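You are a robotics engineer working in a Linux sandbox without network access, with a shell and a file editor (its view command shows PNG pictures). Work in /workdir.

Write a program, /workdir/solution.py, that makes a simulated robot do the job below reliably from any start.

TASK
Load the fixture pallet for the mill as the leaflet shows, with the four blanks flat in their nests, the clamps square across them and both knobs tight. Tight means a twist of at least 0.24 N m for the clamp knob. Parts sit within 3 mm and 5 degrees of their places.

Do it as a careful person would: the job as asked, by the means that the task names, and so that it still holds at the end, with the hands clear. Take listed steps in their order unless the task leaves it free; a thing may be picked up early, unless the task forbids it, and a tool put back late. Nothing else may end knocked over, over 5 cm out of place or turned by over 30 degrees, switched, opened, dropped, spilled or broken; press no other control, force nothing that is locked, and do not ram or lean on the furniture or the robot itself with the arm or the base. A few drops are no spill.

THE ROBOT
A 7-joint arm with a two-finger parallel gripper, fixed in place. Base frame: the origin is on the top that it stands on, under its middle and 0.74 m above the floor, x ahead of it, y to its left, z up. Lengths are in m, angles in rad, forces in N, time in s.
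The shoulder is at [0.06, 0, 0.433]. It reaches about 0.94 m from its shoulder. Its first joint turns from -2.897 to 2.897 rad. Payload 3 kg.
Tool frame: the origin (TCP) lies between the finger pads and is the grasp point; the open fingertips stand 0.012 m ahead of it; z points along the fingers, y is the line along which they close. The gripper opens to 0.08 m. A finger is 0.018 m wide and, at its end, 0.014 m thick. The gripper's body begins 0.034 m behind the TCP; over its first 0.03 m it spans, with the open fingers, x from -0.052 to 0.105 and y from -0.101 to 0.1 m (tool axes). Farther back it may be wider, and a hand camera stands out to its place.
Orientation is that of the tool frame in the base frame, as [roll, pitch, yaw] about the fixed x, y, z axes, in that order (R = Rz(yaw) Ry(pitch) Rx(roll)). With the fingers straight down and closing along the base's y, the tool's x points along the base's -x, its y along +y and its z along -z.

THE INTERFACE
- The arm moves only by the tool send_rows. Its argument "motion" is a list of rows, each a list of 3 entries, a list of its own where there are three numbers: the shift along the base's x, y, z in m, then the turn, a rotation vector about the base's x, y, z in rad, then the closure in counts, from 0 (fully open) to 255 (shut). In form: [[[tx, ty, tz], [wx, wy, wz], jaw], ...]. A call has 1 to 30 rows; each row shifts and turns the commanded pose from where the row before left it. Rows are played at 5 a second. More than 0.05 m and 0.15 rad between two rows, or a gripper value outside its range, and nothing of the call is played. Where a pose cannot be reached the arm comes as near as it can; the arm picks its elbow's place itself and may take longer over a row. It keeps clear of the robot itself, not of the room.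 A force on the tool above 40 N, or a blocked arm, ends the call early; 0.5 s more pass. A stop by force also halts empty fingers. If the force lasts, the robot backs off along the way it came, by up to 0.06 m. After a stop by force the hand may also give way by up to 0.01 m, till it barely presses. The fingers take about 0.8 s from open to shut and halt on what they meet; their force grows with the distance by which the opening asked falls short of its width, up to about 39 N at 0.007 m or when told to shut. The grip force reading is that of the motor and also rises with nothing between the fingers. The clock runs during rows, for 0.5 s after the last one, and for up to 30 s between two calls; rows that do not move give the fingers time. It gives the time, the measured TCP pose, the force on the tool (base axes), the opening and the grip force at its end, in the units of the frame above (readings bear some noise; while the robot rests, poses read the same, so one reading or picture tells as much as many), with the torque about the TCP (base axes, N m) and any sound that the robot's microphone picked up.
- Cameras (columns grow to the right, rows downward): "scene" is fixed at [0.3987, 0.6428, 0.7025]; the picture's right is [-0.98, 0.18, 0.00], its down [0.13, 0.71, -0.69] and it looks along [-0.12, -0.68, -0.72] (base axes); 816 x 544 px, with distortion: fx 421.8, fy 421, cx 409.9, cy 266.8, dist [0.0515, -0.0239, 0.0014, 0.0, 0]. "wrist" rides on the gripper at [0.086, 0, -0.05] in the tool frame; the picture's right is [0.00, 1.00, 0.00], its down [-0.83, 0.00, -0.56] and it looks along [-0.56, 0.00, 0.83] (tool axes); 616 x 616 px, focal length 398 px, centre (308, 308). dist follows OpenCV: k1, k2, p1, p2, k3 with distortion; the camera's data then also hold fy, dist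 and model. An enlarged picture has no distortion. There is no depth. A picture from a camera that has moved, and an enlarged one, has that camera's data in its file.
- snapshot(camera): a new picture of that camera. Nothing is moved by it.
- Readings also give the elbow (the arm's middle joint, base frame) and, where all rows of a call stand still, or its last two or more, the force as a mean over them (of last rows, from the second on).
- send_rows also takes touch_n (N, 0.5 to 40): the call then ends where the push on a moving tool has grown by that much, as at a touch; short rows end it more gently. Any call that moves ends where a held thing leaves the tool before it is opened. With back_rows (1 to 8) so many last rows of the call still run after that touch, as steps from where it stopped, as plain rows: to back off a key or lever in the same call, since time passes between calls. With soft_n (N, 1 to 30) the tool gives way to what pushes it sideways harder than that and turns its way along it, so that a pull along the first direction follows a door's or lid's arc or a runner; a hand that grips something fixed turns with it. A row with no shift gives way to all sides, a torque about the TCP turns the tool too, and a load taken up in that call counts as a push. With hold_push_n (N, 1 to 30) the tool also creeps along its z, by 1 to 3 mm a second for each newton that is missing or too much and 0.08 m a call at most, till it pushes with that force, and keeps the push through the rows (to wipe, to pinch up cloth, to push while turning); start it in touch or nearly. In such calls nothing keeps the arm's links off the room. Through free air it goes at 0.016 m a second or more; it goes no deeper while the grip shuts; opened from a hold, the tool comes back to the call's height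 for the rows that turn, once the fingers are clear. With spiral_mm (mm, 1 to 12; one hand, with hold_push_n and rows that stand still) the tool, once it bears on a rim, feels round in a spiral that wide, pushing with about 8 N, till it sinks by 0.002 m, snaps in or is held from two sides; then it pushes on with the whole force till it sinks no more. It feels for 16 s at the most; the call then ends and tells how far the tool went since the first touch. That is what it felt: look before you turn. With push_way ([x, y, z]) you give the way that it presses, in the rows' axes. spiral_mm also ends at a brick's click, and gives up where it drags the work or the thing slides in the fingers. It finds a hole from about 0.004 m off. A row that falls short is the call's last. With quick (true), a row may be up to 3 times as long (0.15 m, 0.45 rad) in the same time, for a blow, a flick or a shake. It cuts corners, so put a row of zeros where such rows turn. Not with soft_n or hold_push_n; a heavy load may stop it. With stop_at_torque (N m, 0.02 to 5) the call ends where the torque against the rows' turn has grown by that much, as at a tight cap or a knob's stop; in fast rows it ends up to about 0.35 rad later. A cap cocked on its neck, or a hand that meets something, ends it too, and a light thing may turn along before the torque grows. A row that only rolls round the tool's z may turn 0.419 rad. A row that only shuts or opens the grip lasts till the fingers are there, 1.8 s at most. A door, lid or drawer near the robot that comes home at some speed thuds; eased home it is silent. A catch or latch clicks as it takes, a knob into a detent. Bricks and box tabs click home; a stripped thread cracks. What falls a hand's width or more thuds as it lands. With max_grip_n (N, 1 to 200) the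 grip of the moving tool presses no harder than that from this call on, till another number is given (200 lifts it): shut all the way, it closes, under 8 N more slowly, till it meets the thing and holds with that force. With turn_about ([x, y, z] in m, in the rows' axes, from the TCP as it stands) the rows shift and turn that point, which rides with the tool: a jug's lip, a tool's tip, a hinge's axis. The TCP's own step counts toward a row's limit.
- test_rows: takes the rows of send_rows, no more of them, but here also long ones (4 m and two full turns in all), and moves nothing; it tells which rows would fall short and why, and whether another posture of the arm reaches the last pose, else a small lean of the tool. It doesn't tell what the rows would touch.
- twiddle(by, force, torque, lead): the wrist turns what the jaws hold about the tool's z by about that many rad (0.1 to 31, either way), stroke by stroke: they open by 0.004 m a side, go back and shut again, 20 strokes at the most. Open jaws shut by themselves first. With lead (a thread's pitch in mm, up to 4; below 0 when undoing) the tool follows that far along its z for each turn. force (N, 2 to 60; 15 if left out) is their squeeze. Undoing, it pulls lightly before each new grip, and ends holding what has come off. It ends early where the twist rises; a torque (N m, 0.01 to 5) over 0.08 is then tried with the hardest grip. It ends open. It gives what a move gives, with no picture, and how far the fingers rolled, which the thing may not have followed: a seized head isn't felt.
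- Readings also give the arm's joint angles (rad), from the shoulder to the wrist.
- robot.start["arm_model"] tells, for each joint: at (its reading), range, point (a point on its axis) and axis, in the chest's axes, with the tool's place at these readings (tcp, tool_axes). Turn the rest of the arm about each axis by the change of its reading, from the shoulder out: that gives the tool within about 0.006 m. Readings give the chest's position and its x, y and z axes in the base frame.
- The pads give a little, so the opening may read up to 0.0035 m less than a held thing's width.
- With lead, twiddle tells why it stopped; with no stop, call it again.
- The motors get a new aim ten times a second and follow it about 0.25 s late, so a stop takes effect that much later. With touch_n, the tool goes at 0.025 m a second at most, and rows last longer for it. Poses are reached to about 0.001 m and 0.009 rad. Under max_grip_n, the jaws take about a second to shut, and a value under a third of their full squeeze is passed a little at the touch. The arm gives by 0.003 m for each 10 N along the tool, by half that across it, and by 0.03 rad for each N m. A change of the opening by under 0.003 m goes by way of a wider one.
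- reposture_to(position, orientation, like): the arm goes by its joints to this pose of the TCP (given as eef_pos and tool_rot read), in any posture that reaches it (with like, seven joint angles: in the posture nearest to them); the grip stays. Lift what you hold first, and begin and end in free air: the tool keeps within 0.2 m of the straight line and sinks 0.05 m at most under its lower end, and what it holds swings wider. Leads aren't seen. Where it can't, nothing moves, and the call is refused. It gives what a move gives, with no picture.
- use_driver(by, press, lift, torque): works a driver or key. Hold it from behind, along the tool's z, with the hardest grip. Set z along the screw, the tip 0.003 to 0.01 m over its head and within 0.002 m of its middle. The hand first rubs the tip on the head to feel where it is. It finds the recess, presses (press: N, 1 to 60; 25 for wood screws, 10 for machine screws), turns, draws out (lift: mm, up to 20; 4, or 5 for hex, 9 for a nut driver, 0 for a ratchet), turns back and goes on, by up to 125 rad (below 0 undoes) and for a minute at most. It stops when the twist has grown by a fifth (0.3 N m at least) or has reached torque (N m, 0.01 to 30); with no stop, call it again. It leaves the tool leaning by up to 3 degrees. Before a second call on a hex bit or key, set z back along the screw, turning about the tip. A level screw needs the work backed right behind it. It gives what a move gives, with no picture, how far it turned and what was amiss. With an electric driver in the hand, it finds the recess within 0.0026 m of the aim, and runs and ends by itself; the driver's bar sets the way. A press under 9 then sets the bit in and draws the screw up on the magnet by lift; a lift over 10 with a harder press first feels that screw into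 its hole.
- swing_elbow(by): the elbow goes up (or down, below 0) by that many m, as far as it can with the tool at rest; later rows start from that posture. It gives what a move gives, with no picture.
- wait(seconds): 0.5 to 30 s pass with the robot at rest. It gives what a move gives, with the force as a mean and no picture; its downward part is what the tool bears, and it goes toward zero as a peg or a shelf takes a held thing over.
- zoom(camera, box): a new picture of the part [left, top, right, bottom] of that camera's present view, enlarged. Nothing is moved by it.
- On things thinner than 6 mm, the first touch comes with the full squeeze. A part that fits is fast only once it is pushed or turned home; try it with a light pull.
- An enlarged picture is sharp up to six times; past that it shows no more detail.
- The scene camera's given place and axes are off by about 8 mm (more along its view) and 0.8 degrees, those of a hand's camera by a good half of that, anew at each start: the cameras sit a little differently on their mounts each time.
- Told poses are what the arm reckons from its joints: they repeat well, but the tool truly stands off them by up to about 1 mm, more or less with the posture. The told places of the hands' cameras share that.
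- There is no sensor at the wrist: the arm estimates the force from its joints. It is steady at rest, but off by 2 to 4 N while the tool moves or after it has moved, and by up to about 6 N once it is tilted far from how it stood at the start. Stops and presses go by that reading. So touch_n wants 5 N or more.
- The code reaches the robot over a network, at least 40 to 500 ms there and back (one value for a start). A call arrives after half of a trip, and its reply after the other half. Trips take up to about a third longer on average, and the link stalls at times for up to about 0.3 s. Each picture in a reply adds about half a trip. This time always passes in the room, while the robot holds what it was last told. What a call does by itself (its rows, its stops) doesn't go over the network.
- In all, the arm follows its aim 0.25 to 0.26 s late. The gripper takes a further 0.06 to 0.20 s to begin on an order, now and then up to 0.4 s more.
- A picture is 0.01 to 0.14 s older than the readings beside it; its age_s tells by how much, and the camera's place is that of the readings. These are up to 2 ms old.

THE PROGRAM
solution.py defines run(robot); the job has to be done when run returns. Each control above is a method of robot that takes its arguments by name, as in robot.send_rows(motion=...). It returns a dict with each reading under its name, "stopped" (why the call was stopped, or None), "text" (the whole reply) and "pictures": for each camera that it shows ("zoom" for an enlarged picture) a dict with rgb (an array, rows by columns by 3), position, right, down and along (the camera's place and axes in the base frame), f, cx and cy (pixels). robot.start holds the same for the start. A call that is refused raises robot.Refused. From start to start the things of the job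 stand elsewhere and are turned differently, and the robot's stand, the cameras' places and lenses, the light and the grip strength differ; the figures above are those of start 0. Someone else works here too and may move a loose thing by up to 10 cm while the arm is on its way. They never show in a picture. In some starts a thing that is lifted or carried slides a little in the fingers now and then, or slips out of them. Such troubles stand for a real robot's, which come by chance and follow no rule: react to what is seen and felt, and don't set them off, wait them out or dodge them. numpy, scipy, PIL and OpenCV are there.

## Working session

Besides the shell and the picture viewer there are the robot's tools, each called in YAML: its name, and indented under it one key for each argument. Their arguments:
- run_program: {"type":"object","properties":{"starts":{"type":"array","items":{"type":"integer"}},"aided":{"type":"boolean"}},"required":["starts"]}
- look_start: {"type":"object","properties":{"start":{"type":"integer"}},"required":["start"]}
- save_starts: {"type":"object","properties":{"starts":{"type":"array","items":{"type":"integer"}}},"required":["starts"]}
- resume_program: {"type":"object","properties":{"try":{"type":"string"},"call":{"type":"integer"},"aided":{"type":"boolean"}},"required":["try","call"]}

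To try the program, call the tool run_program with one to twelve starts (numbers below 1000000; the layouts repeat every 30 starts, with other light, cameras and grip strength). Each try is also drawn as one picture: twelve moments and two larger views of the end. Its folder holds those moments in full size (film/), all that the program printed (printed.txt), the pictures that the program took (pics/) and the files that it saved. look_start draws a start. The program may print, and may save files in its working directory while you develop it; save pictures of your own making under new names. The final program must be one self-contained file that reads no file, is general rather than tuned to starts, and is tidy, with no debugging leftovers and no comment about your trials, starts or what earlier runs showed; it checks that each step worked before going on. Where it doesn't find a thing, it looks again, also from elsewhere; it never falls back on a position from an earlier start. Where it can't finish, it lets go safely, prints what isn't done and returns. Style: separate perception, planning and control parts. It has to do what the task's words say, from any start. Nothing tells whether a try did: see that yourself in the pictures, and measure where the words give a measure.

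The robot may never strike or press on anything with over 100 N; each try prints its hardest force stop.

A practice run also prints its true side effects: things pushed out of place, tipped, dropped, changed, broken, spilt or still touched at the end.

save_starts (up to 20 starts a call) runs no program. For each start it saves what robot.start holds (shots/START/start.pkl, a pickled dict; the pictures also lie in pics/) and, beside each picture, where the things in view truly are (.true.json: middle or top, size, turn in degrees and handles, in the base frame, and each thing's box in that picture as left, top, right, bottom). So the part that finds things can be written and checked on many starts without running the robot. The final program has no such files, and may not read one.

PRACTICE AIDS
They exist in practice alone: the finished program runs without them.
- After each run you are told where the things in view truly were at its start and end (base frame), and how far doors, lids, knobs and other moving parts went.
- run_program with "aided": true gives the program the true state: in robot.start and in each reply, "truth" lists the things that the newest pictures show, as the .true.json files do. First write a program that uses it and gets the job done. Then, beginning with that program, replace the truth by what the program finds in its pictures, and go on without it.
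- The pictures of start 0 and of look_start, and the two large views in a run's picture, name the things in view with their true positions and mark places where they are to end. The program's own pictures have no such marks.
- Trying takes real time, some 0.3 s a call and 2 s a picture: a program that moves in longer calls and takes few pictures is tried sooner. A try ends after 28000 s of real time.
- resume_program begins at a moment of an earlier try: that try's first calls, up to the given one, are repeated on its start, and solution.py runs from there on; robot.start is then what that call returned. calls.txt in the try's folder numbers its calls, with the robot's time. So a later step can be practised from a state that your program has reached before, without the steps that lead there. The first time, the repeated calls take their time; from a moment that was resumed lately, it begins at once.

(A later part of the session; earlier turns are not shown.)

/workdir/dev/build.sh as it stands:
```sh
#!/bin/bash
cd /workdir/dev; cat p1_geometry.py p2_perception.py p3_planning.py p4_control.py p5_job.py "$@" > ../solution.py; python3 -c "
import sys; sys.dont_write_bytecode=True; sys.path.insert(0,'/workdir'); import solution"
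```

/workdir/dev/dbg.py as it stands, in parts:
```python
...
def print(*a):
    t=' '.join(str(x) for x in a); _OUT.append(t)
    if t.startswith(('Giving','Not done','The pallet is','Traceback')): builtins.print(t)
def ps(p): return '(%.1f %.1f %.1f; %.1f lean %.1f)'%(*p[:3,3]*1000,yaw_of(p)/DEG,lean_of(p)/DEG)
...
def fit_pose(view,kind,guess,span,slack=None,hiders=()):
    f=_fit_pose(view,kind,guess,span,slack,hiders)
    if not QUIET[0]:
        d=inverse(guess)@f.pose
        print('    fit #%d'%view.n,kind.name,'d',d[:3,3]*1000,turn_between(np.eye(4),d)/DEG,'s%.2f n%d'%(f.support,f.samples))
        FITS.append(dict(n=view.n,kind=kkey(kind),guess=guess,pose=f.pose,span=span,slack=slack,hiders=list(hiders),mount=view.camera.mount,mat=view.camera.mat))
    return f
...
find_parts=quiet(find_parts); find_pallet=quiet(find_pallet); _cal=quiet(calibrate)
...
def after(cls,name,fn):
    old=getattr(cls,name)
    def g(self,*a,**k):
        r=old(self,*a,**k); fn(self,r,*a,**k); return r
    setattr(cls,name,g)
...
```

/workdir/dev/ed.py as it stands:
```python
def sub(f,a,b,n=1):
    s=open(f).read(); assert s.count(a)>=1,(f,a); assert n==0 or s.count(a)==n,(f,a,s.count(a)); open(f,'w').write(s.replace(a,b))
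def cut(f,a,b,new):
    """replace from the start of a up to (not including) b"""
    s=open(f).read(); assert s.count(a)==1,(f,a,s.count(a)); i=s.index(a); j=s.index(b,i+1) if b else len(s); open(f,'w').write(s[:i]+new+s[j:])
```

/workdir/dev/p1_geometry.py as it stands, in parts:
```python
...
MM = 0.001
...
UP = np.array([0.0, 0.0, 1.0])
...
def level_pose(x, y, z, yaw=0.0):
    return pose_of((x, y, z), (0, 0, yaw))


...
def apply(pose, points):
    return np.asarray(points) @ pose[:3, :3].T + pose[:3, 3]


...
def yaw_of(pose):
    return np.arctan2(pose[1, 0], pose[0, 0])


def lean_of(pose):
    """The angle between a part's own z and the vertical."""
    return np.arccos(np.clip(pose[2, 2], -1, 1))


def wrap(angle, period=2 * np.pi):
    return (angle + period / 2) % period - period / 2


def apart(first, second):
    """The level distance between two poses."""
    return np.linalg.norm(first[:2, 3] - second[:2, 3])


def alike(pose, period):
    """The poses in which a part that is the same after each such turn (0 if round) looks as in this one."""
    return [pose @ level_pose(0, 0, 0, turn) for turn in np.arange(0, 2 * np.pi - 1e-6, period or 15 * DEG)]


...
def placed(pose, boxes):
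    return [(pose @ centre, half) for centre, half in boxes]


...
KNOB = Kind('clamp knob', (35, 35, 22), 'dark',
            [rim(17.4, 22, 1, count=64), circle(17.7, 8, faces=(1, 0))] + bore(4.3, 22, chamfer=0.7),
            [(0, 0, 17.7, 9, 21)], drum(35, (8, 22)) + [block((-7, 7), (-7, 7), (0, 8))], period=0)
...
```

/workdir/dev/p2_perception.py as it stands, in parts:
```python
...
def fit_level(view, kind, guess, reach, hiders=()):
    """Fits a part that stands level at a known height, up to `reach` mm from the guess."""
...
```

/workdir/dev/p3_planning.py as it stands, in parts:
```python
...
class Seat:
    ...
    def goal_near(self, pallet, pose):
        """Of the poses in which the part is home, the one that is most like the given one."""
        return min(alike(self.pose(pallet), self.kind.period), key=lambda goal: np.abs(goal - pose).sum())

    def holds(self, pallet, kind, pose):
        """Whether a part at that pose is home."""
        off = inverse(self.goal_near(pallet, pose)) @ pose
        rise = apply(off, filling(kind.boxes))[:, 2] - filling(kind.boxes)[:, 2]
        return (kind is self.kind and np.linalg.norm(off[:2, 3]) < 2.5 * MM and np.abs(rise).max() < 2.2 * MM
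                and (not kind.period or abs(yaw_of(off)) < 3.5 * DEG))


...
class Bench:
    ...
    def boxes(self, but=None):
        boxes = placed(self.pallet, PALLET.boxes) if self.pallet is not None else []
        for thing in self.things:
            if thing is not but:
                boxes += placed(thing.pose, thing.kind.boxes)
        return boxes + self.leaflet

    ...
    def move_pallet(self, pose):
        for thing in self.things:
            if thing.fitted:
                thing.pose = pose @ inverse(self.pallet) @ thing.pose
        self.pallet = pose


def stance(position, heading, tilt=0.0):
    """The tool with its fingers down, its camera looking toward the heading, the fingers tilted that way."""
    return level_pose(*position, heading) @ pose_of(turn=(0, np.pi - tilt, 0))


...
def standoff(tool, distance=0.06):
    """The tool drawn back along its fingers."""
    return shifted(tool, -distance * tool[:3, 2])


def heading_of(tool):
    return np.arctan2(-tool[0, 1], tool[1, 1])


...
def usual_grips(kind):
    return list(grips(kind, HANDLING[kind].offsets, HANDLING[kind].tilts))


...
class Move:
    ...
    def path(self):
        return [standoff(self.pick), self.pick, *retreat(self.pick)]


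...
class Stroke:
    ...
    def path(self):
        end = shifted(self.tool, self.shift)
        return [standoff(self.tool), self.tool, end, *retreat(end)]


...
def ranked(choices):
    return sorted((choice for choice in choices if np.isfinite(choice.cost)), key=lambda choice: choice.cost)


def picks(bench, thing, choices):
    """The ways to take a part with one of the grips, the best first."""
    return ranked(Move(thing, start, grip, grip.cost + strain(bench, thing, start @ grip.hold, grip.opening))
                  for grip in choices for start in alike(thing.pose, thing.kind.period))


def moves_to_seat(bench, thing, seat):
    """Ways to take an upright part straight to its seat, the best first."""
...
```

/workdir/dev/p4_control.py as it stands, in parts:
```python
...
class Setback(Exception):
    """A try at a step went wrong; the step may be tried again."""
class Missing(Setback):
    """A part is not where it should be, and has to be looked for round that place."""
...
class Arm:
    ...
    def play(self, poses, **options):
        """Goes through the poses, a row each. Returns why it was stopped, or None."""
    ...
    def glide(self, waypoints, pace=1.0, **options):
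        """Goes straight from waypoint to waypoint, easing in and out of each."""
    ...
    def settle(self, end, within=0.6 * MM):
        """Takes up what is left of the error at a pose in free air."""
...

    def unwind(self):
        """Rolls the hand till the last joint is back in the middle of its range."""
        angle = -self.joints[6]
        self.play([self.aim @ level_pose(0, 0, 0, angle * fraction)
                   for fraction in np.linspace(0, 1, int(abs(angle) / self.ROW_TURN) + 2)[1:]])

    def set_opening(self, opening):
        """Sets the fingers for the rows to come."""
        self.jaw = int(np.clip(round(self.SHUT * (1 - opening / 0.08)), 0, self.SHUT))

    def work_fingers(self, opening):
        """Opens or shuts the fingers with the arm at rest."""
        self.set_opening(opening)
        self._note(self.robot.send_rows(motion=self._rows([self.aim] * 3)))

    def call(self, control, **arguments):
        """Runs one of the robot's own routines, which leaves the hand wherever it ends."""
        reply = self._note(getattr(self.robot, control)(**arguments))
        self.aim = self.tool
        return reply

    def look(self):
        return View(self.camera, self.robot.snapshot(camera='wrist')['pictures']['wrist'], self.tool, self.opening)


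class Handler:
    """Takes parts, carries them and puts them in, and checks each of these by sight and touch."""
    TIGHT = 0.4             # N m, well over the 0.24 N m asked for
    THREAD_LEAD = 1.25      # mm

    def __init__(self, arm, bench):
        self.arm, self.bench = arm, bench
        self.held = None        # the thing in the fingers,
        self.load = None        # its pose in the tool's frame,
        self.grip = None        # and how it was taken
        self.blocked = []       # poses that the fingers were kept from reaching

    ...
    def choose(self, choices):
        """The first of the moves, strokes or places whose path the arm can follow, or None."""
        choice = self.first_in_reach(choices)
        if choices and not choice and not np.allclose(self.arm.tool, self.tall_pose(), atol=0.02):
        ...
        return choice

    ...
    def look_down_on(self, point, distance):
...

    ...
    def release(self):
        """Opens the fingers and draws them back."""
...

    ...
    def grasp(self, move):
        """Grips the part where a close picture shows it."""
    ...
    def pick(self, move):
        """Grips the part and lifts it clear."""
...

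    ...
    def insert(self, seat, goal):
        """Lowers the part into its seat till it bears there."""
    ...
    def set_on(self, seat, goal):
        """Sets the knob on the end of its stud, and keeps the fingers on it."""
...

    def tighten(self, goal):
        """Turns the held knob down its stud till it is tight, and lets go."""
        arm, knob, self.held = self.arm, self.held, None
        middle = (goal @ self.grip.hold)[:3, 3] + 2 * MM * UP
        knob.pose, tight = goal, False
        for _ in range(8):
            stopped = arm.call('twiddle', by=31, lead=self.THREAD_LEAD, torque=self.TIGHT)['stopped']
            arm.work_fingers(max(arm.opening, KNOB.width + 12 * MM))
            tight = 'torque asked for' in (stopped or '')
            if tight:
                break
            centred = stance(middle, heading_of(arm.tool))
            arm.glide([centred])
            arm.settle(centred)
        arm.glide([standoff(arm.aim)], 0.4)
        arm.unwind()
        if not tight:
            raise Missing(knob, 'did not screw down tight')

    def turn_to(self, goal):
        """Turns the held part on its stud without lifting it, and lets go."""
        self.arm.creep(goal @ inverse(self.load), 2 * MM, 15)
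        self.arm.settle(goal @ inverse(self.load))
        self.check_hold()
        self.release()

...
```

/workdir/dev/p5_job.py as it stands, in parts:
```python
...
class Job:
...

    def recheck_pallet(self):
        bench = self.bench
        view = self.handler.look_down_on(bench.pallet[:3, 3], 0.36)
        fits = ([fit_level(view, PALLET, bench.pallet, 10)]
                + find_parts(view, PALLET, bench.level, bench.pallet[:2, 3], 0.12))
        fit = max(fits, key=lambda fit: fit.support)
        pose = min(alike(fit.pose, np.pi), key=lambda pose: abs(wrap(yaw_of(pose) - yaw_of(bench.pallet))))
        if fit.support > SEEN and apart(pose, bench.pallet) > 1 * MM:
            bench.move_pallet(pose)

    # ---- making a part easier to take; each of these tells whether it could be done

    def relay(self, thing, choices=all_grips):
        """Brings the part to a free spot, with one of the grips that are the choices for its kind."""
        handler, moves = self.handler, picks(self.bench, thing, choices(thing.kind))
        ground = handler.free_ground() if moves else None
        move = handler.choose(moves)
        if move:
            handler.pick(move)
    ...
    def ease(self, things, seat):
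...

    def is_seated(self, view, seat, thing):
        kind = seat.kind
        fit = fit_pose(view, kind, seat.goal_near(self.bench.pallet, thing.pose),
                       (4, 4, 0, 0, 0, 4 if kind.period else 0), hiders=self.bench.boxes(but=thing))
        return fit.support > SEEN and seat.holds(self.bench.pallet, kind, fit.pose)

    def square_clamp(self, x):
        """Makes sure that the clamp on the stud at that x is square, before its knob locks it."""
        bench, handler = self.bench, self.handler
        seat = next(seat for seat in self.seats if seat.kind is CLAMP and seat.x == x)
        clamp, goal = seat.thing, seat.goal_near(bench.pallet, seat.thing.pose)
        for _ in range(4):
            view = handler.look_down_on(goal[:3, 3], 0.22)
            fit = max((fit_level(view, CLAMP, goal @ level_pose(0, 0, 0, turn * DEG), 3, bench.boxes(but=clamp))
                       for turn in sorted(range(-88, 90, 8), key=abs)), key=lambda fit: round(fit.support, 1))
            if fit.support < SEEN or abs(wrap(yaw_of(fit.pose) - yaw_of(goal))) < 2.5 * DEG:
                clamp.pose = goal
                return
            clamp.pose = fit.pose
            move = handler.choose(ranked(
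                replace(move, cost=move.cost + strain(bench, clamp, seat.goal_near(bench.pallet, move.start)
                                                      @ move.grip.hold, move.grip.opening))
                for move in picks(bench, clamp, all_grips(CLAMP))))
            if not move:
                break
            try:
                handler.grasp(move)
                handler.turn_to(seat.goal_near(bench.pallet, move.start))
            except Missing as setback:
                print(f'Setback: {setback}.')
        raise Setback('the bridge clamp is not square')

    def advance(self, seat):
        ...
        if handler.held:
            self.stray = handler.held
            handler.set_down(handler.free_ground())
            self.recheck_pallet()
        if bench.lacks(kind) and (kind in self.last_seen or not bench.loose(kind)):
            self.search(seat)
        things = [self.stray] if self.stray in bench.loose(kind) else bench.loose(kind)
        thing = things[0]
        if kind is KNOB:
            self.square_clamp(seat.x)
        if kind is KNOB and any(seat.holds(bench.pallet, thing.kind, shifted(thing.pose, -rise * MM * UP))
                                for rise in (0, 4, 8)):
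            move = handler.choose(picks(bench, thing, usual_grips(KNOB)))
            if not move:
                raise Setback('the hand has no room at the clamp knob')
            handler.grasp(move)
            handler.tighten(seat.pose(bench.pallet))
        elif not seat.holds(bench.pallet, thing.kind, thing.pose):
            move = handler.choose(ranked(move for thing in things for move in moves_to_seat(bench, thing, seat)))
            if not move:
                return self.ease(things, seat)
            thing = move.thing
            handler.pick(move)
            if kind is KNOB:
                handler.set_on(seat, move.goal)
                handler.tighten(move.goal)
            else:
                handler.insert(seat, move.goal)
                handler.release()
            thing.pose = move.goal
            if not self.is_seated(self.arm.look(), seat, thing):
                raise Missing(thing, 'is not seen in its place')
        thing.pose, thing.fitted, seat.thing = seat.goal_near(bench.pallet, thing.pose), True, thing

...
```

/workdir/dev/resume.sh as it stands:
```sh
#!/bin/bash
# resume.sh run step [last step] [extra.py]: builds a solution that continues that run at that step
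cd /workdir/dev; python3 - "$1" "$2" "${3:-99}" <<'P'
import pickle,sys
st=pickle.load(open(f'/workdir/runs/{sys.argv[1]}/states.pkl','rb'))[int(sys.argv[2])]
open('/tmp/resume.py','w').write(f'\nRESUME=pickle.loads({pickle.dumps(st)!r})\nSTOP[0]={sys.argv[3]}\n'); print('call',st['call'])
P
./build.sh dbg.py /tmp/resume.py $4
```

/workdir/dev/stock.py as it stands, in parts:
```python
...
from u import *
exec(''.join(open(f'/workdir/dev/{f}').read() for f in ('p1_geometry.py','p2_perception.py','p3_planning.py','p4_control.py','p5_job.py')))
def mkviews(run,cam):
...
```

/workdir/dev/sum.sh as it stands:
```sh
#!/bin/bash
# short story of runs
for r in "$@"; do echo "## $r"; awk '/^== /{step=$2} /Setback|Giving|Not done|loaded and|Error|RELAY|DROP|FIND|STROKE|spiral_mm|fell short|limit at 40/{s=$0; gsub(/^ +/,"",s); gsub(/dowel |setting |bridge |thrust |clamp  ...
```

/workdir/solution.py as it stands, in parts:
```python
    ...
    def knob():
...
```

View /tmp/m.png

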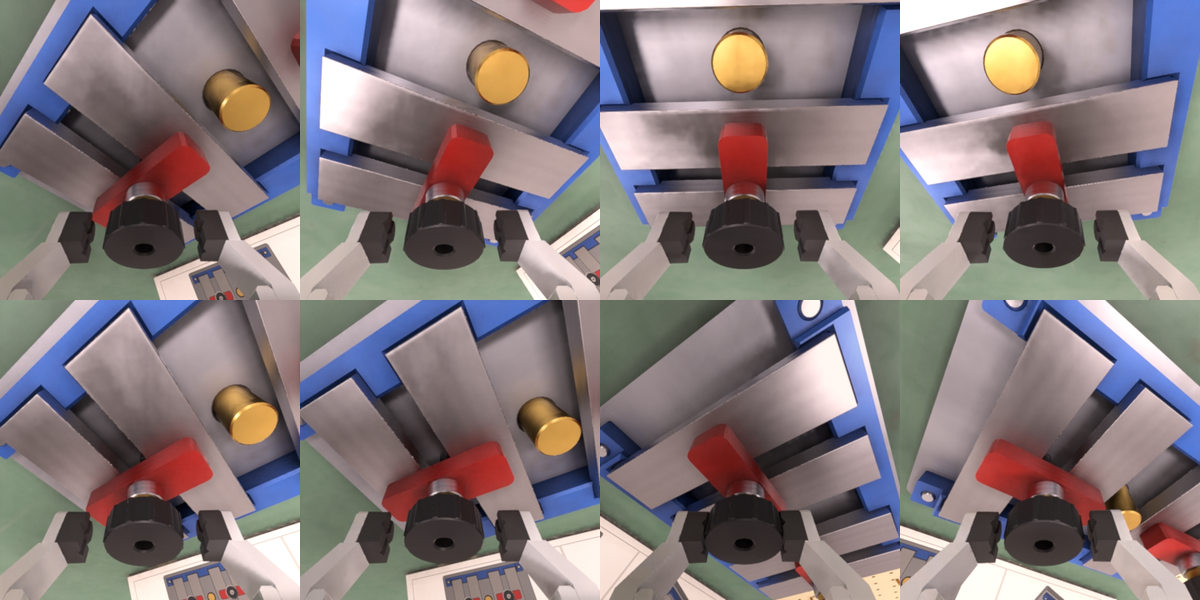

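```bash
cd /workdir/dev; cat > /tmp/e.py <<'E'
import sys; sys.path.insert(0,'/workdir/dev')
from ed import sub,cut
f='p4_control.py'
sub(f,'''    TIGHT = 0.4             # N m, well over the 0.24 N m asked for
''','''    SNUG, TIGHT = 0.4, 0.75     # N m as the wrist reads them, which may be well over the true twist
''')
sub(f,'''    THREAD_LEAD = 1.25      # mm''','''    THREAD_LEAD = 1.25          # mm''')
cut(f,'    def tighten(self, goal):','    def turn_to(self, goal):','''    def twist(self, middle, **strokes):
        """A spell of turning strokes, with the open hand centred again after it. Tells whether the torque was reached."""
        arm = self.arm
        stopped = arm.call('twiddle', lead=self.THREAD_LEAD, **strokes)['stopped']
        arm.work_fingers(max(arm.opening, KNOB.width + 12 * MM))
        centred = stance(middle, heading_of(arm.tool))
        arm.glide([centred])
        arm.settle(centred)
        return 'torque asked for' in (stopped or '')

    def tighten(self, goal):
        """Runs the held knob down its stud till it is snug, gives it a last turn with the hardest grip, and lets go."""
        arm, knob, self.held = self.arm, self.held, None
        knob.pose, middle = goal, (goal @ self.grip.hold)[:3, 3] + 2 * MM * UP
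        snug = any(self.twist(middle, by=by, force=force, torque=self.SNUG) for by, force in 3 * [(31, 15)] + 5 * [(9, 60)])
        if snug:
            self.twist(middle, by=1.5, force=60, torque=self.TIGHT)
        arm.glide([standoff(arm.aim)], 0.4)
        arm.unwind()
        if not snug:
            raise Missing(knob, 'did not screw down tight')

''')
E
python3 /tmp/e.py; ./build.sh dbg.py
```

```text
(no output)
```

run_program:
  starts: [30,32,36,37,38,39]

```text
start 30: the program ran to its end; ended at 3892 s after 1487 calls; force stops 5, the hardest at 40 N; side effects: none; picture: runs/039_start30/film.png
truly, at the start (base frame, m): nest bar middle [0.418, 0.021, 0.009], turned -45.0 degrees; nest bar middle [0.475, -0.134, 0.009], turned 139.0 degrees; bar blank middle [0.758, 0.452, 0.018], turned -155.0 degrees; bar blank middle [0.785, 0.394, 0.018], turned -155.0 degrees; bar blank middle [0.812, 0.336, 0.018], turned -155.0 degrees; bar blank middle [0.839, 0.278, 0.018], turned -155.0 degrees; dowel pin middle [0.542, 0.341, 0.019], turned -161.0 degrees; dowel pin middle [0.504, 0.328, 0.019], turned -161.0 degrees; dowel pin middle [0.467, 0.315, 0.019], turned -161.0 degrees; dowel pin middle [0.429, 0.301, 0.019], turned -161.0 degrees; setting post middle [0.401, 0.231, 0.019], turned -112.0 degrees; bridge clamp middle [0.24, 0.152, 0.007], turned -144.0 degrees; thrust collar middle [0.429, 0.17, 0.005], turned -150.0 degrees; bridge clamp middle [0.277, -0.068, 0.007], turned -112.0 degrees; thrust collar middle [0.357, 0.164, 0.005], turned -143.0 degrees; clamp knob middle [0.32, 0.024, 0.011], turned -163.0 degrees
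truly, at the end (base frame, m): nest bar middle [0.488, 0.17, 0.029], turned 36.0 degrees; nest bar middle [0.574, 0.053, 0.029], turned -144.0 degrees; bar blank middle [0.61, 0.17, 0.038], turned 126.0 degrees; bar blank middle [0.499, 0.088, 0.038], turned 126.0 degrees; bar blank middle [0.452, 0.054, 0.038], turned 127.0 degrees; bar blank middle [0.563, 0.136, 0.038], turned 126.0 degrees; dowel pin middle [0.593, 0.247, 0.02], turned -177.0 degrees; dowel pin middle [0.679, 0.13, 0.02], turned 169.0 degrees; setting post middle [0.531, 0.112, 0.031], turned -135.0 degrees; bridge clamp middle [0.587, 0.153, 0.051], turned 36.0 degrees; thrust collar middle [0.476, 0.07, 0.063], turned -128.0 degrees; bridge clamp middle [0.476, 0.071, 0.051], turned -143.0 degrees; thrust collar middle [0.587, 0.152, 0.063], turned -152.0 degrees; clamp knob middle [0.475, 0.07, 0.079], turned -131.0 degrees; clamp knob middle [0.587, 0.152, 0.079], turned -37.0 degrees; fixture pallet middle [0.531, 0.111, 0.038], turned -144.0 degrees
Giving up: the clamp knob could not be fitted.
Not done: 1 x clamp knob.

start 32: the program ran to its end; ended at 1339 s after 521 calls; force stops 0; side effects: none; picture: runs/039_start32/film.png
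truly, at the start (base frame, m): nest bar middle [0.284, -0.322, 0.009], turned -87.0 degrees; nest bar middle [0.227, -0.381, 0.009], turned 87.0 degrees; bar blank middle [0.787, -0.232, 0.018], turned 179.0 degrees; bar blank middle [0.786, -0.296, 0.018], turned 179.0 degrees; bar blank middle [0.784, -0.359, 0.018], turned 179.0 degrees; bar blank middle [0.783, -0.423, 0.018], turned 179.0 degrees; dowel pin middle [0.632, -0.168, 0.019], turned 142.0 degrees; dowel pin middle [0.6, -0.143, 0.019], turned 142.0 degrees; dowel pin middle [0.569, -0.119, 0.019], turned 142.0 degrees; dowel pin middle [0.537, -0.094, 0.019], turned 142.0 degrees; setting post middle [0.479, -0.179, 0.019], turned 164.0 degrees; bridge clamp middle [0.273, -0.11, 0.007], turned 177.0 degrees; thrust collar middle [0.449, -0.125, 0.005], turned -168.0 degrees; bridge clamp middle [0.123, -0.244, 0.007], turned -161.0 degrees; thrust collar middle [0.387, -0.125, 0.005], turned 161.0 degrees; clamp knob middle [0.148, -0.435, 0.011], turned -178.0 degrees
truly, at the end (base frame, m): nest bar middle [0.499, -0.237, 0.029], turned 0.0 degrees; nest bar middle [0.499, -0.383, 0.029], turned 180.0 degrees; bar blank middle [0.402, -0.308, 0.038], turned 90.0 degrees; bar blank middle [0.459, -0.309, 0.038], turned 90.0 degrees; bar blank middle [0.539, -0.309, 0.038], turned 90.0 degrees; bar blank middle [0.597, -0.309, 0.038], turned 90.0 degrees; dowel pin middle [0.369, -0.382, 0.02], turned 92.0 degrees; dowel pin middle [0.629, -0.383, 0.02], turned 118.0 degrees; dowel pin middle [0.37, -0.236, 0.02], turned 122.0 degrees; setting post middle [0.5, -0.31, 0.031], turned 164.0 degrees; bridge clamp middle [0.568, -0.31, 0.051], turned 179.0 degrees; bridge clamp middle [0.431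, -0.31, 0.051], turned 0.0 degrees; thrust collar middle [0.568, -0.311, 0.063], turned 160.0 degrees; clamp knob middle [0.568, -0.31, 0.079], turned -98.0 degrees; clamp knob middle [0.431, -0.309, 0.079], turned -92.0 degrees; fixture pallet middle [0.499, -0.31, 0.038], turned 180.0 degrees
The pallet is loaded and both knobs are tight.

start 36: the program ran to its end; ended at 1293 s after 543 calls; force stops 0; side effects: none; picture: runs/039_start36/film.png
truly, at the start (base frame, m): nest bar middle [0.422, -0.009, 0.009], turned -51.0 degrees; nest bar middle [0.377, -0.054, 0.009], turned 138.0 degrees; bar blank middle [0.628, 0.466, 0.018], turned -132.0 degrees; bar blank middle [0.675, 0.423, 0.018], turned -132.0 degrees; bar blank middle [0.723, 0.381, 0.018], turned -132.0 degrees; bar blank middle [0.77, 0.339, 0.018], turned -132.0 degrees; dowel pin middle [0.552, 0.348, 0.019], turned -143.0 degrees; dowel pin middle [0.52, 0.324, 0.019], turned -143.0 degrees; dowel pin middle [0.488, 0.3, 0.019], turned -143.0 degrees; dowel pin middle [0.456, 0.276, 0.019], turned -143.0 degrees; setting post middle [0.413, 0.227, 0.019], turned -162.0 degrees; bridge clamp middle [0.193, 0.094, 0.007], turned -131.0 degrees; thrust collar middle [0.362, 0.202, 0.005], turned -137.0 degrees; bridge clamp middle [0.224, -0.064, 0.007], turned -160.0 degrees; thrust collar middle [0.39, 0.144, 0.005], turned -120.0 degrees; clamp knob middle [0.302, -0.106, 0.011], turned -151.0 degrees
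truly, at the end (base frame, m): nest bar middle [0.521, 0.185, 0.029], turned 45.0 degrees; nest bar middle [0.623, 0.082, 0.029], turned -135.0 degrees; bar blank middle [0.502, 0.065, 0.038], turned 135.0 degrees; bar blank middle [0.543, 0.106, 0.038], turned 135.0 degrees; bar blank middle [0.6, 0.162, 0.038], turned 134.0 degrees; bar blank middle [0.641, 0.203, 0.038], turned 135.0 degrees; dowel pin middle [0.429, 0.094, 0.02], turned -174.0 degrees; dowel pin middle [0.613, 0.277, 0.02], turned -147.0 degrees; dowel pin middle [0.715, 0.174, 0.02], turned -167.0 degrees; dowel pin middle [0.531, -0.009, 0.02], turned 146.0 degrees; setting post middle [0.572, 0.134, 0.031], turned -177.0 degrees; bridge clamp middle [0.523, 0.085, 0.051], turned -135.0 degrees; thrust collar middle [0.622, 0.182, 0.063], turned -136.0 degrees; bridge clamp middle [0.621, 0.183, 0.051], turned -135.0 degrees; thrust collar middle [0.524, 0.086, 0.063], turned -120.0 degrees; clamp knob middle [0.523, 0.085, 0.079], turned -90.0 degrees
The pallet is loaded and both knobs are tight.

start 37: the program ran to its end; ended at 1122 s after 399 calls; force stops 0; side effects: none; picture: runs/039_start37/film.png
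truly, at the start (base frame, m): nest bar middle [0.436, -0.027, 0.009], turned -47.0 degrees; nest bar middle [0.368, -0.041, 0.009], turned 139.0 degrees; bar blank middle [0.654, 0.475, 0.018], turned -144.0 degrees; bar blank middle [0.691, 0.423, 0.018], turned -144.0 degrees; bar blank middle [0.729, 0.371, 0.018], turned -144.0 degrees; bar blank middle [0.766, 0.319, 0.018], turned -144.0 degrees; dowel pin middle [0.561, 0.324, 0.019], turned -144.0 degrees; dowel pin middle [0.528, 0.3, 0.019], turned -144.0 degrees; dowel pin middle [0.496, 0.276, 0.019], turned -144.0 degrees; dowel pin middle [0.464, 0.253, 0.019], turned -144.0 degrees; setting post middle [0.434, 0.217, 0.019], turned -130.0 degrees; bridge clamp middle [0.245, 0.098, 0.007], turned -148.0 degrees; thrust collar middle [0.388, 0.183, 0.005], turned -142.0 degrees; bridge clamp middle [0.244, -0.078, 0.007], turned -147.0 degrees; thrust collar middle [0.387, 0.254, 0.005], turned -115.0 degrees; clamp knob middle [0.426, -0.203, 0.011], turned -109.0 degrees
truly, at the end (base frame, m): nest bar middle [0.521, 0.186, 0.029], turned 45.0 degrees; nest bar middle [0.623, 0.083, 0.029], turned -135.0 degrees; bar blank middle [0.543, 0.106, 0.038], turned 135.0 degrees; bar blank middle [0.502, 0.066, 0.038], turned 135.0 degrees; bar blank middle [0.6, 0.162, 0.038], turned 135.0 degrees; bar blank middle [0.641, 0.204, 0.038], turned 135.0 degrees; dowel pin middle [0.613, 0.277, 0.02], turned -149.0 degrees; dowel pin middle [0.429, 0.095, 0.02], turned -168.0 degrees; dowel pin middle [0.715, 0.174, 0.02], turned -167.0 degrees; dowel pin middle [0.53, -0.009, 0.02], turned 165.0 degrees; setting post middle [0.572, 0.135, 0.031], turned -145.0 degrees; bridge clamp middle [0.622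, 0.183, 0.051], turned 45.0 degrees; thrust collar middle [0.523, 0.086, 0.063], turned -143.0 degrees; bridge clamp middle [0.523, 0.085, 0.051], turned -135.0 degrees; thrust collar middle [0.621, 0.183, 0.063], turned -130.0 degrees; clamp knob middle [0.621, 0.183, 0.079], turned -42.0 degrees
The pallet is loaded and both knobs are tight.

start 38: the program ran to its end; ended at 1464 s after 575 calls; force stops 0; side effects: none; picture: runs/039_start38/film.png
truly, at the start (base frame, m): nest bar middle [0.38, 0.031, 0.009], turned -49.0 degrees; nest bar middle [0.428, -0.092, 0.009], turned 135.0 degrees; bar blank middle [0.659, 0.478, 0.018], turned -131.0 degrees; bar blank middle [0.707, 0.436, 0.018], turned -131.0 degrees; bar blank middle [0.756, 0.395, 0.018], turned -131.0 degrees; bar blank middle [0.804, 0.353, 0.018], turned -131.0 degrees; dowel pin middle [0.476, 0.341, 0.019], turned -129.0 degrees; dowel pin middle [0.451, 0.31, 0.019], turned -129.0 degrees; dowel pin middle [0.426, 0.279, 0.019], turned -129.0 degrees; dowel pin middle [0.401, 0.248, 0.019], turned -129.0 degrees; setting post middle [0.44, 0.215, 0.019], turned -161.0 degrees; bridge clamp middle [0.269, 0.028, 0.007], turned -130.0 degrees; thrust collar middle [0.38, 0.202, 0.005], turned -133.0 degrees; bridge clamp middle [0.283, -0.062, 0.007], turned -124.0 degrees; thrust collar middle [0.407, 0.164, 0.005], turned -152.0 degrees; clamp knob middle [0.354, -0.099, 0.011], turned -144.0 degrees
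truly, at the end (base frame, m): nest bar middle [0.52, 0.186, 0.029], turned 45.0 degrees; nest bar middle [0.623, 0.082, 0.029], turned -135.0 degrees; bar blank middle [0.501, 0.066, 0.038], turned 135.0 degrees; bar blank middle [0.542, 0.107, 0.038], turned 135.0 degrees; bar blank middle [0.6, 0.163, 0.038], turned 135.0 degrees; bar blank middle [0.641, 0.204, 0.038], turned 135.0 degrees; dowel pin middle [0.53, -0.009, 0.02], turned 165.0 degrees; dowel pin middle [0.715, 0.174, 0.02], turned -150.0 degrees; dowel pin middle [0.428, 0.095, 0.02], turned -147.0 degrees; dowel pin middle [0.613, 0.277, 0.02], turned -141.0 degrees; setting post middle [0.572, 0.134, 0.031], turned -177.0 degrees; bridge clamp middle [0.522, 0.086, 0.051], turned -136.0 degrees; thrust collar middle [0.523, 0.086, 0.063], turned -148.0 degrees; bridge clamp middle [0.621, 0.183, 0.051], turned -136.0 degrees; thrust collar middle [0.621, 0.182, 0.063], turned -107.0 degrees; clamp knob middle [0.522, 0.086, 0.079], turned -100.0 degrees
The pallet is loaded and both knobs are tight.

start 39: the program ran to its end; ended at 1143 s after 424 calls; force stops 0; side effects: none; picture: runs/039_start39/film.png
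truly, at the start (base frame, m): nest bar middle [0.411, -0.002, 0.009], turned -47.0 degrees; nest bar middle [0.38, -0.045, 0.009], turned 133.0 degrees; bar blank middle [0.729, 0.424, 0.018], turned -145.0 degrees; bar blank middle [0.765, 0.372, 0.018], turned -145.0 degrees; bar blank middle [0.802, 0.32, 0.018], turned -145.0 degrees; bar blank middle [0.838, 0.267, 0.018], turned -145.0 degrees; dowel pin middle [0.574, 0.332, 0.019], turned -138.0 degrees; dowel pin middle [0.544, 0.305, 0.019], turned -138.0 degrees; dowel pin middle [0.515, 0.278, 0.019], turned -138.0 degrees; dowel pin middle [0.485, 0.251, 0.019], turned -138.0 degrees; setting post middle [0.453, 0.213, 0.019], turned -139.0 degrees; bridge clamp middle [0.236, 0.081, 0.007], turned -121.0 degrees; thrust collar middle [0.411, 0.271, 0.005], turned -110.0 degrees; bridge clamp middle [0.236, -0.087, 0.007], turned -147.0 degrees; thrust collar middle [0.372, 0.14, 0.005], turned -134.0 degrees; clamp knob middle [0.325, -0.138, 0.011], turned -115.0 degrees
truly, at the end (base frame, m): nest bar middle [0.521, 0.186, 0.029], turned 45.0 degrees; nest bar middle [0.623, 0.083, 0.029], turned -135.0 degrees; bar blank middle [0.502, 0.066, 0.038], turned 135.0 degrees; bar blank middle [0.543, 0.107, 0.038], turned 135.0 degrees; bar blank middle [0.6, 0.163, 0.038], turned 135.0 degrees; bar blank middle [0.642, 0.203, 0.038], turned 135.0 degrees; dowel pin middle [0.531, -0.008, 0.02], turned 165.0 degrees; dowel pin middle [0.716, 0.174, 0.02], turned -149.0 degrees; dowel pin middle [0.429, 0.094, 0.02], turned -149.0 degrees; dowel pin middle [0.613, 0.277, 0.02], turned -135.0 degrees; setting post middle [0.572, 0.134, 0.031], turned -154.0 degrees; bridge clamp middle [0.622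, 0.183, 0.051], turned -135.0 degrees; thrust collar middle [0.621, 0.183, 0.063], turned -129.0 degrees; bridge clamp middle [0.523, 0.086, 0.051], turned -135.0 degrees; thrust collar middle [0.524, 0.086, 0.063], turned -147.0 degrees; clamp knob middle [0.523, 0.086, 0.079], turned -54.0 degrees
The pallet is loaded and both knobs are tight.
```

```bash
cd /workdir; dev/sum.sh runs/039_start3[26789] | grep -v FIND | cut -c1-130 | head -50; grep -c leant runs/039_*/dbg.txt; awk '/^== 15/{p=1} p' runs/039_start30/dbg.txt | grep -v "^stock\|test:" | sed "s/'lead': 1.25, //; s/the twist at the wrist rose to//; s/(the readings are.*//" | cut -c1-200 | head -50
```

```text
## runs/039_start32
[2] Setback: the pin is not in the fingers.
[12] pick (123.0 -244.2 0.9; 19.1 lean 0.0) clamp turn 95 tilt 15 open 34 RELAY
[12] Setback: the clamp is not in the fingers.
[12] STROKE clamp (63.3 -180.4 0.9; 32.8 lean 0.0) shift [-30.   -51.96   0.  ] press 0.003
[12] pick (39.9 -213.8 0.9; -147.2 lean 5.4) clamp turn -46 tilt 18 open 34 RELAY
[14] Setback: the collar is not in the fingers.
[16] The pallet is loaded and both knobs are tight.
## runs/039_start36
[4] Setback: the bar is not where it was.
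[11] pick (224.5 -64.5 -0.2; 19.9 lean 0.0) clamp turn 41 tilt 28 open 34 RELAY
[11] Setback: the clamp is not in the fingers.
[11] pick (224.7 -64.3 -0.2; 20.0 lean 0.0) clamp turn 41 tilt 28 open 34 RELAY
[12] STROKE clamp (193.8 93.3 -0.2; 49.7 lean 0.0) shift [51.96 30.    0.  ] press 0.003
[12] STROKE clamp (203.8 100.0 -0.2; 49.3 lean 0.0) shift [51.96 30.    0.  ] press 0.003
[12] pick (236.1 116.9 -0.2; 49.5 lean 0.0) clamp turn 15 tilt 15 open 34 RELAY
[16] The pallet is loaded and both knobs are tight.
## runs/039_start37
[12] pick (244.3 -78.8 0.7; 33.4 lean 0.0) clamp turn 57 tilt 15 open 34 RELAY
[16] The pallet is loaded and both knobs are tight.
## runs/039_start38
[4] Setback: the bar is not where it was.
[13] Setback: the collar is not in the fingers.
[16] The pallet is loaded and both knobs are tight.
## runs/039_start39
[11] pick (235.7 80.2 0.1; 58.6 lean 0.0) clamp turn 30 tilt 15 open 34 RELAY
[12] pick (235.6 -88.7 0.1; 32.8 lean 0.0) clamp turn 56 tilt 15 open 34 RELAY
[16] The pallet is loaded and both knobs are tight.
runs/039_start30/dbg.txt:0
runs/039_start32/dbg.txt:0
runs/039_start36/dbg.txt:0
runs/039_start37/dbg.txt:0
runs/039_start38/dbg.txt:0
runs/039_start39/dbg.txt:0
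== 15 clamp knob 69.0 0 call 336 cpu 149
  pick (391.5 -199.5 0.1; -30.0 lean 0.0) hold [ 0.  0. 19.] clamp knob turn 1 tilt 0 open 45 cost 0.0 put turn -3
    fit #77 clamp knob d [-0.02 -0.43  0.  ] [ 0.  0. -0.] s0.67 n156
    fit #78 clamp knob d [ 0.39 -0.3   0.  ] [ 0. -0.  0.] s0.82 n119
    held w34.2 load [-0.34 -0.15 20.4 ] q [-0.56  0.63 -0.06  2.59 -0.37 -0.09  0.29]
    fit #79 clamp knob d [-0.13  0.03  0.14] [ 0.08 -0.19 -0.  ] s0.80 n119
    fit #79 pallet d [0.12 0.21 0.  ] [ 0. -0. -0.] s0.93 n116
      [353] t738 send_rows {'touch_n': 7} [621.3 182.9  95.7] F [2.9, -0.3, -1.3] M [-0.19, 0.28, 0.13] w33.8 ['stopped in row 8: touch']
      [354] t803 twiddle {'by': 31, 'force': 15, 'torque': 0.4} [621.9 183.9  92.9] F [1.3, 1.3, -1.4] M [-0.24, 0.14, -0.05] w51.8 ['fingers rolled: 17.977', 'strokes: 7']
      [357] t870 twiddle {'by': 31, 'force': 15, 'torque': 0.4} [621.6 183.   85.4] F [1.3, 1.6, -0.4] M [-0.34, 0.16, 0.02] w52.2 ['fingers rolled: 15.708', 'strokes: 6']
      [360] t924 twiddle {'by': 31, 'force': 15, 'torque': 0.4} [621.5 183.1  91.6] F [0.0, 0.8, -1.9] M [-0.23, 0.0, 0.01] w52.6 ['fingers rolled: 7.278', 'strokes: 5', 'stopped:  the torque asked fo
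      [363] t935 twiddle {'by': 1.5, 'force': 60, 'torque': 0.75} [621.9 182.7  89.8] F [2.4, 1.2, -3.2] M [-0.44, 0.09, 0.09] w53.3 ['fingers rolled: 1.501', 'strokes: 2']
    fit #80 clamp knob d [-0.14 -0.58  0.  ] [0. 0. 0.] s0.67 n156
== 16 clamp knob -69.0 0 call 368 cpu 152
  pick (320.9 23.1 0.1; -0.0 lean 0.0) hold [ 0.  0. 19.] clamp knob turn -5 tilt 0 open 45 cost 3.0 put turn 5
    fit #82 clamp knob d [-0.26  0.49  0.  ] [ 0. -0. -0.] s0.67 n156
    fit #83 clamp knob d [-0.03 -0.48  0.  ] [ 0. -0. -0.] s0.87 n134
    held w35.3 load [ 0.34 -0.17 19.09] q [-0.15  0.69  0.31  2.89  0.46 -0.46 -0.33]
    fit #84 clamp knob d [-0.16 -0.01  0.1 ] [ 0.01 -0.11 -0.  ] s0.82 n134
    fit #84 pallet d [-0.13  0.21  0.  ] [-0.  0. -0.] s0.93 n112
      [385] t971 send_rows {'touch_n': 7} [524.1  85.7  94.7] F [1.2, 1.0, -1.7] M [-0.45, 0.06, 0.23] w35.3 ['stopped in row 8: touch']
      [386] t1036 twiddle {'by': 31, 'force': 15, 'torque': 0.4} [523.6  85.5  89.4] F [-0.4, 1.3, -3.1] M [-0.39, 0.08, -0.08] w54.7 ['fingers rolled: 18.326', 'strokes: 7']
      [389] t1104 twiddle {'by': 31, 'force': 15, 'torque': 0.4} [523.9  85.8  85.8] F [1.2, 1.3, -1.6] M [-0.32, 0.12, 0.09] w54.7 ['fingers rolled: 15.708', 'strokes: 6']
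      [392] t1184 twiddle {'by': 31, 'force': 15, 'torque': 0.4} [521.   86.3  94. ] F [2.9, 2.1, -1.3] M [-0.41, 0.36, -0.06] w54.4 ['fingers rolled: 10.524', 'strokes: 8', 'stopped:  the torque aske
      [395] t1217 twiddle {'by': 1.5, 'force': 60, 'torque': 0.75} [512.9  64.7  86.3] F [1.1, 2.2, -2.1] M [-0.36, 0.24, 0.04] w0.0 ['fingers rolled: 1.344', 'strokes: 3', 'stopped: the grip shut on 
    fit #85 clamp knob d [-1.31  4.84  0.  ] [ 0. -0. -0.] s0.56 n156
Setback: the clamp knob is not seen in its place.
  FIND 1 v3 at (524,85) r160 27s: knob(521,89,82 l0)0.88 knob(642,158,31 l0)0.29 knob#1(538,69,31 l0)0.28
  FIND 2 v3 at (521,89) r15 3s: knob(521,89,82 l0)0.77
  pick (522.0 89.3 44.1; 41.6 lean 0.0) hold [31.    0.   16.82] bridge clamp turn 29 tilt 28 open 34 cost 5.5 RELAY
    fit #94 bridge clamp d [ 0.03  0.39 -0.  ] [-0.   -0.   -0.11] s0.91 n23
  pick (520.6 89.4 71.1; 14.9 lean 0.0) hold [ 0.  0. 19.] clamp knob turn 4 tilt 0 open 45 cost 0.1 put turn 5
    fit #96 clamp knob d [-0.62 -5.41 -0.  ] [0. 0. 0.] s0.70 n156
    fit #97 clamp knob d [-3.15 -0.52 -0.  ] [-0.  0.  0.] s0.36 n130
      [455] t1336 send_rows {} [521.6  84.4 115.4] F [0.9, 0.6, -3.4] M [-0.37, -0.14, 0.06] w0.0 ['stopped in row 5: the held thing left the tool; the commanded pose is now the measured one']
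Setback: the clamp knob is not in the fingers.
  FIND 3 v3 at (521,84) r160 22s: knob(520,86,82 l0)0.89 knob(644,167,31 l0)0.33 knob#0(495,112,38 l0)0.32
  FIND 4 v3 at (520,86) r15 2s: knob(521,86,82 l0)0.77
  pick (520.7 85.9 71.1; 14.9 lean 0.0) hold [ 0.  0. 19.] clamp knob turn 4 tilt 0 open 45 cost 0.1 put turn 5
    fit #105 clamp knob d [-2.39 -0.76 -0.  ] [-0.  0.  0.] s0.67 n156
    fit #106 clamp knob d [-2.93 -0.31 -0.  ] [-0.  0.  0.] s0.36 n131
      [494] t1418 send_rows {} [520.   84.7 115.7] F [1.4, 1.9, -1.7] M [-0.32, 0.18, -0.19] w0.0 ['stopped in row 5: the held thing left the tool; the commanded pose is now the measured one']
Setback: the clamp knob is not in the fingers.
  FIND 5 v3 at (520,84) r160 30s: knob(518,85,82 l0)0.86 knob(531,64,31 l0)0.28 knob#0(492,113,38 l0)0.25
  FIND 6 v3 at (518,85) r15 3s: knob(518,85,82 l0)0.79
  pick (518.2 85.0 71.1; 14.9 lean 0.0) hold [ 0.  0. 19.] clamp knob turn 4 tilt 0 open 45 cost 0.1 put turn 5
    fit #114 clamp knob d [-1.87  0.55 -0.  ] [0. 0. 0.] s0.71 n156
    fit #115 clamp knob d [-3.77 -0.44 -0.  ] [-0.  0.  0.] s0.34 n119
      [530] t1505 send_rows {} [517.2  84.6 115.3] F [0.6, 3.0, -4.2] M [-0.78, 0.11, -0.01] w0.0 ['stopped in row 5: the held thing left the tool; the commanded pose is now the measured one']
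Setback: the clamp knob is not in the fingers.
```

```bash
cd /workdir/dev; cat > /tmp/e.py <<'E'
import sys; sys.path.insert(0,'/workdir/dev')
from ed import sub,cut
f='p4_control.py'
sub(f,'''    SNUG, TIGHT = 0.4, 0.75     # N m as the wrist reads them, which may be well over the true twist
''','''    SNUG = 0.4                  # N m as the wrist reads it, which may be more than the true twist
    LAST_TURN = 0.6             # rad; the pads slip before the thread comes to harm
''')
cut(f,'    def twist(self, middle, **strokes):','    def turn_to(self, goal):','''    def centre_on(self, knob, goal):
        """Opens the fingers round the knob and centres them on it by sight, since the pallet may creep as it is turned."""
        arm = self.arm
        arm.work_fingers(max(arm.opening, KNOB.width + 18 * MM))
        fit = fit_pose(arm.look(), KNOB, knob.pose, (4, 4, 5, 0, 0, 0))
        if fit.support > SEEN:
            knob.pose = fit.pose
        centred = stance((*knob.pose[:2, 3], (goal @ self.grip.hold)[2, 3] + 1 * MM), heading_of(arm.tool))
        arm.glide([centred])
        arm.settle(centred)

    def tighten(self, goal):
        """Runs the held knob down its stud till it is snug, gives it a last turn with the full grip, and lets go."""
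        arm, knob, self.held = self.arm, self.held, None
        for by, force in 3 * [(31, 15)] + 5 * [(9, 60)]:
            stopped = arm.call('twiddle', by=by, force=force, lead=self.THREAD_LEAD, torque=self.SNUG)['stopped']
            self.centre_on(knob, goal)
            snug = 'torque asked for' in (stopped or '') and knob.pose[2, 3] - goal[2, 3] < 2.2 * MM
            if snug:
                arm.roll(min(0.0, 2.5 - self.LAST_TURN - arm.joints[6]))
                self.centre_on(knob, goal)
                arm.work_fingers(0)
                arm.roll(self.LAST_TURN, 0.05)
                arm.work_fingers(self.grip.opening + 8 * MM)
                break
        arm.glide([standoff(arm.aim)], 0.4)
        arm.roll(-arm.joints[6])
        if not snug:
            raise Missing(knob, 'did not screw down tight')

''')
cut(f,'    def unwind(self):','    def set_opening(self, opening):','''    def roll(self, angle, step=ROW_TURN):
        """Rolls the hand about its fingers; the last joint's reading grows by about that angle."""
        self.play([self.aim @ level_pose(0, 0, 0, angle * fraction)
                   for fraction in np.linspace(0, 1, int(abs(angle) / step) + 2)[1:]])

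''')
f='p5_job.py'
cut(f,'    def recheck_pallet(self):','    # ---- making a part easier','''    def recheck_pallet(self):
        """Looks whether the pallet has moved, and follows it with all that is on it."""
        bench = self.bench
        view = self.handler.look_down_on(bench.pallet[:3, 3], 0.36)
        parts = [box for thing in bench.things for box in placed(thing.pose, thing.kind.boxes)]
        fit = fit_level(view, PALLET, bench.pallet, 10, parts)
        if fit.support < SURE:
            fit = max([fit] + find_parts(view, PALLET, bench.level, bench.pallet[:2, 3], 0.12), key=lambda fit: fit.support)
        pose = min(alike(fit.pose, np.pi), key=lambda pose: abs(wrap(yaw_of(pose) - yaw_of(bench.pallet))))
        if fit.support > SEEN and np.abs(apply(pose - bench.pallet, PALLET.edges[:, :3])).max() > 0.8 * MM:
            bench.move_pallet(pose)

''')
cut(f,'    def is_seated(self, view, seat, thing):','    def square_clamp(self, x):','''    def is_seated(self, view, seat, thing):
        kind = seat.kind
        fit = fit_pose(view, kind, seat.goal_near(self.bench.pallet, thing.pose),
                       (4, 4, 0, 0, 0, 4 if kind.period else 0), hiders=self.bench.boxes(but=thing))
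        return fit.support > SEEN and seat.holds(self.bench.pallet, kind, fit.pose)

    def check_seated(self, seat, thing):
        """Raises Missing unless the hand, just drawn back from the part, sees it in its place."""
        view = self.arm.look()
        if not self.is_seated(view, seat, thing):
            self.recheck_pallet()
            if not self.is_seated(view, seat, thing):
                raise Missing(thing, 'is not seen in its place')

''')
cut(f,'''        if kind is KNOB:
            self.square_clamp(seat.x)''','''        thing.pose, thing.fitted, seat.thing =''','''        if kind is KNOB:
            self.recheck_pallet()
            self.square_clamp(seat.x)
        if thing.kind is KNOB and lean_of(thing.pose) < 10 * DEG and apart(thing.pose, seat.pose(bench.pallet)) < 8 * MM:
            move = handler.choose(picks(bench, thing, usual_grips(KNOB)))
            if not move:
                raise Setback('the hand has no room at the clamp knob')
            handler.grasp(move)
            handler.tighten(seat.pose(bench.pallet))
            self.check_seated(seat, thing)
        elif not seat.holds(bench.pallet, thing.kind, thing.pose):
            move = handler.choose(ranked(move for thing in things for move in moves_to_seat(bench, thing, seat)))
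            if not move:
                return self.ease(things, seat)
            thing = move.thing
            handler.pick(move)
            if kind is KNOB:
                handler.set_on(seat, move.goal)
                handler.tighten(move.goal)
            else:
                handler.insert(seat, move.goal)
                handler.release()
            thing.pose = move.goal
            self.check_seated(seat, thing)
''')
E
python3 /tmp/e.py; cat >> dbg.py <<'E'
after(Bench,'move_pallet',lambda s,r,p: print('  PALLET moved to',ps(p)))
E
sed -i 's/STROKE|spiral_mm/STROKE|PALLET|spiral_mm/' sum.sh; python3 calls.py 039_start30 392 396 | cut -c1-140; ./resume.sh 039_start30 15
```

```text
392 twiddle t1184 [521.   86.3  94. ] [-180.   -0.  -21.] w54.4 F [2.9, 2.1, -1.3] q [-0.35  0.6   0.4   2.37 -0.84  0.3  -1.99] 0 the twist
393 send_rows t1186 [521.   86.3  94. ] [-180.   -0.  -21.] w54.4 F [3.0, 2.1, -1.1] q [-0.35  0.6   0.4   2.37 -0.84  0.3  -1.99] 3 
394 send_rows t1187 [523.8  84.9  89.6] [-180.   -0.  -21.] w54.4 F [0.6, 1.5, -0.3] q [-0.35  0.62  0.39  2.36 -0.84  0.3  -1.99] 3 
395 twiddle t1217 [512.9  64.7  86.3] [-180.    0. -107.] w0.0 F [1.1, 2.2, -2.1] q [-0.07  0.55  0.14  2.44 -0.42  0.17 -0.81] 0 the grip s
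396 send_rows t1219 [512.8  64.7  86.2] [-180.    0. -107.] w47.2 F [1.6, 2.5, -1.6] q [-0.07  0.55  0.14  2.44 -0.42  0.17 -0.81] 3 
call 336
```

```bash
cd /workdir/dev; python3 - <<'E'
import sys; sys.path.insert(0,'/workdir/dev')
from ed import sub
sub('p4_control.py','''                self.centre_on(knob, goal)
                arm.work_fingers(0)''','''                arm.work_fingers(0)''')
E
./resume.sh 039_start30 15
```

```text
call 336
```

resume_program:
  try: "039_start30"
  call: 336

```text
start 30: the program ran to its end; ended at 1148 s after 86 calls; force stops 0; side effects: none; picture: runs/040_start30/film.png
truly, at the start (base frame, m): nest bar middle [0.418, 0.021, 0.009], turned -45.0 degrees; nest bar middle [0.475, -0.134, 0.009], turned 139.0 degrees; bar blank middle [0.758, 0.452, 0.018], turned -155.0 degrees; bar blank middle [0.785, 0.394, 0.018], turned -155.0 degrees; bar blank middle [0.812, 0.336, 0.018], turned -155.0 degrees; bar blank middle [0.839, 0.278, 0.018], turned -155.0 degrees; dowel pin middle [0.542, 0.341, 0.019], turned -161.0 degrees; dowel pin middle [0.504, 0.328, 0.019], turned -161.0 degrees; dowel pin middle [0.467, 0.315, 0.019], turned -161.0 degrees; dowel pin middle [0.429, 0.301, 0.019], turned -161.0 degrees; setting post middle [0.401, 0.231, 0.019], turned -112.0 degrees; bridge clamp middle [0.24, 0.152, 0.007], turned -144.0 degrees; thrust collar middle [0.429, 0.17, 0.005], turned -150.0 degrees; bridge clamp middle [0.277, -0.068, 0.007], turned -112.0 degrees; thrust collar middle [0.357, 0.164, 0.005], turned -143.0 degrees; clamp knob middle [0.32, 0.024, 0.011], turned -163.0 degrees
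truly, at the end (base frame, m): nest bar middle [0.521, 0.187, 0.029], turned 45.0 degrees; nest bar middle [0.623, 0.083, 0.029], turned -135.0 degrees; bar blank middle [0.641, 0.205, 0.038], turned 135.0 degrees; bar blank middle [0.544, 0.107, 0.038], turned 135.0 degrees; bar blank middle [0.503, 0.066, 0.038], turned 135.0 degrees; bar blank middle [0.601, 0.163, 0.038], turned 135.0 degrees; dowel pin middle [0.613, 0.278, 0.02], turned -167.0 degrees; dowel pin middle [0.429, 0.094, 0.02], turned 180.0 degrees; dowel pin middle [0.716, 0.175, 0.02], turned 179.0 degrees; dowel pin middle [0.531, -0.008, 0.02], turned 135.0 degrees; setting post middle [0.572, 0.135, 0.031], turned -127.0 degrees; bridge clamp middle [0.622, 0.184, 0.051], turned 45.0 degrees; thrust collar middle [0.524, 0.086, 0.063], turned -120.0 degrees; bridge clamp middle [0.524, 0.086, 0.051], turned -135.0 degrees; thrust collar middle [0.622, 0.183, 0.063], turned -143.0 degrees; clamp knob middle [0.523, 0.086, 0.079], turned -114.0 degrees
The pallet is loaded and both knobs are tight.
```

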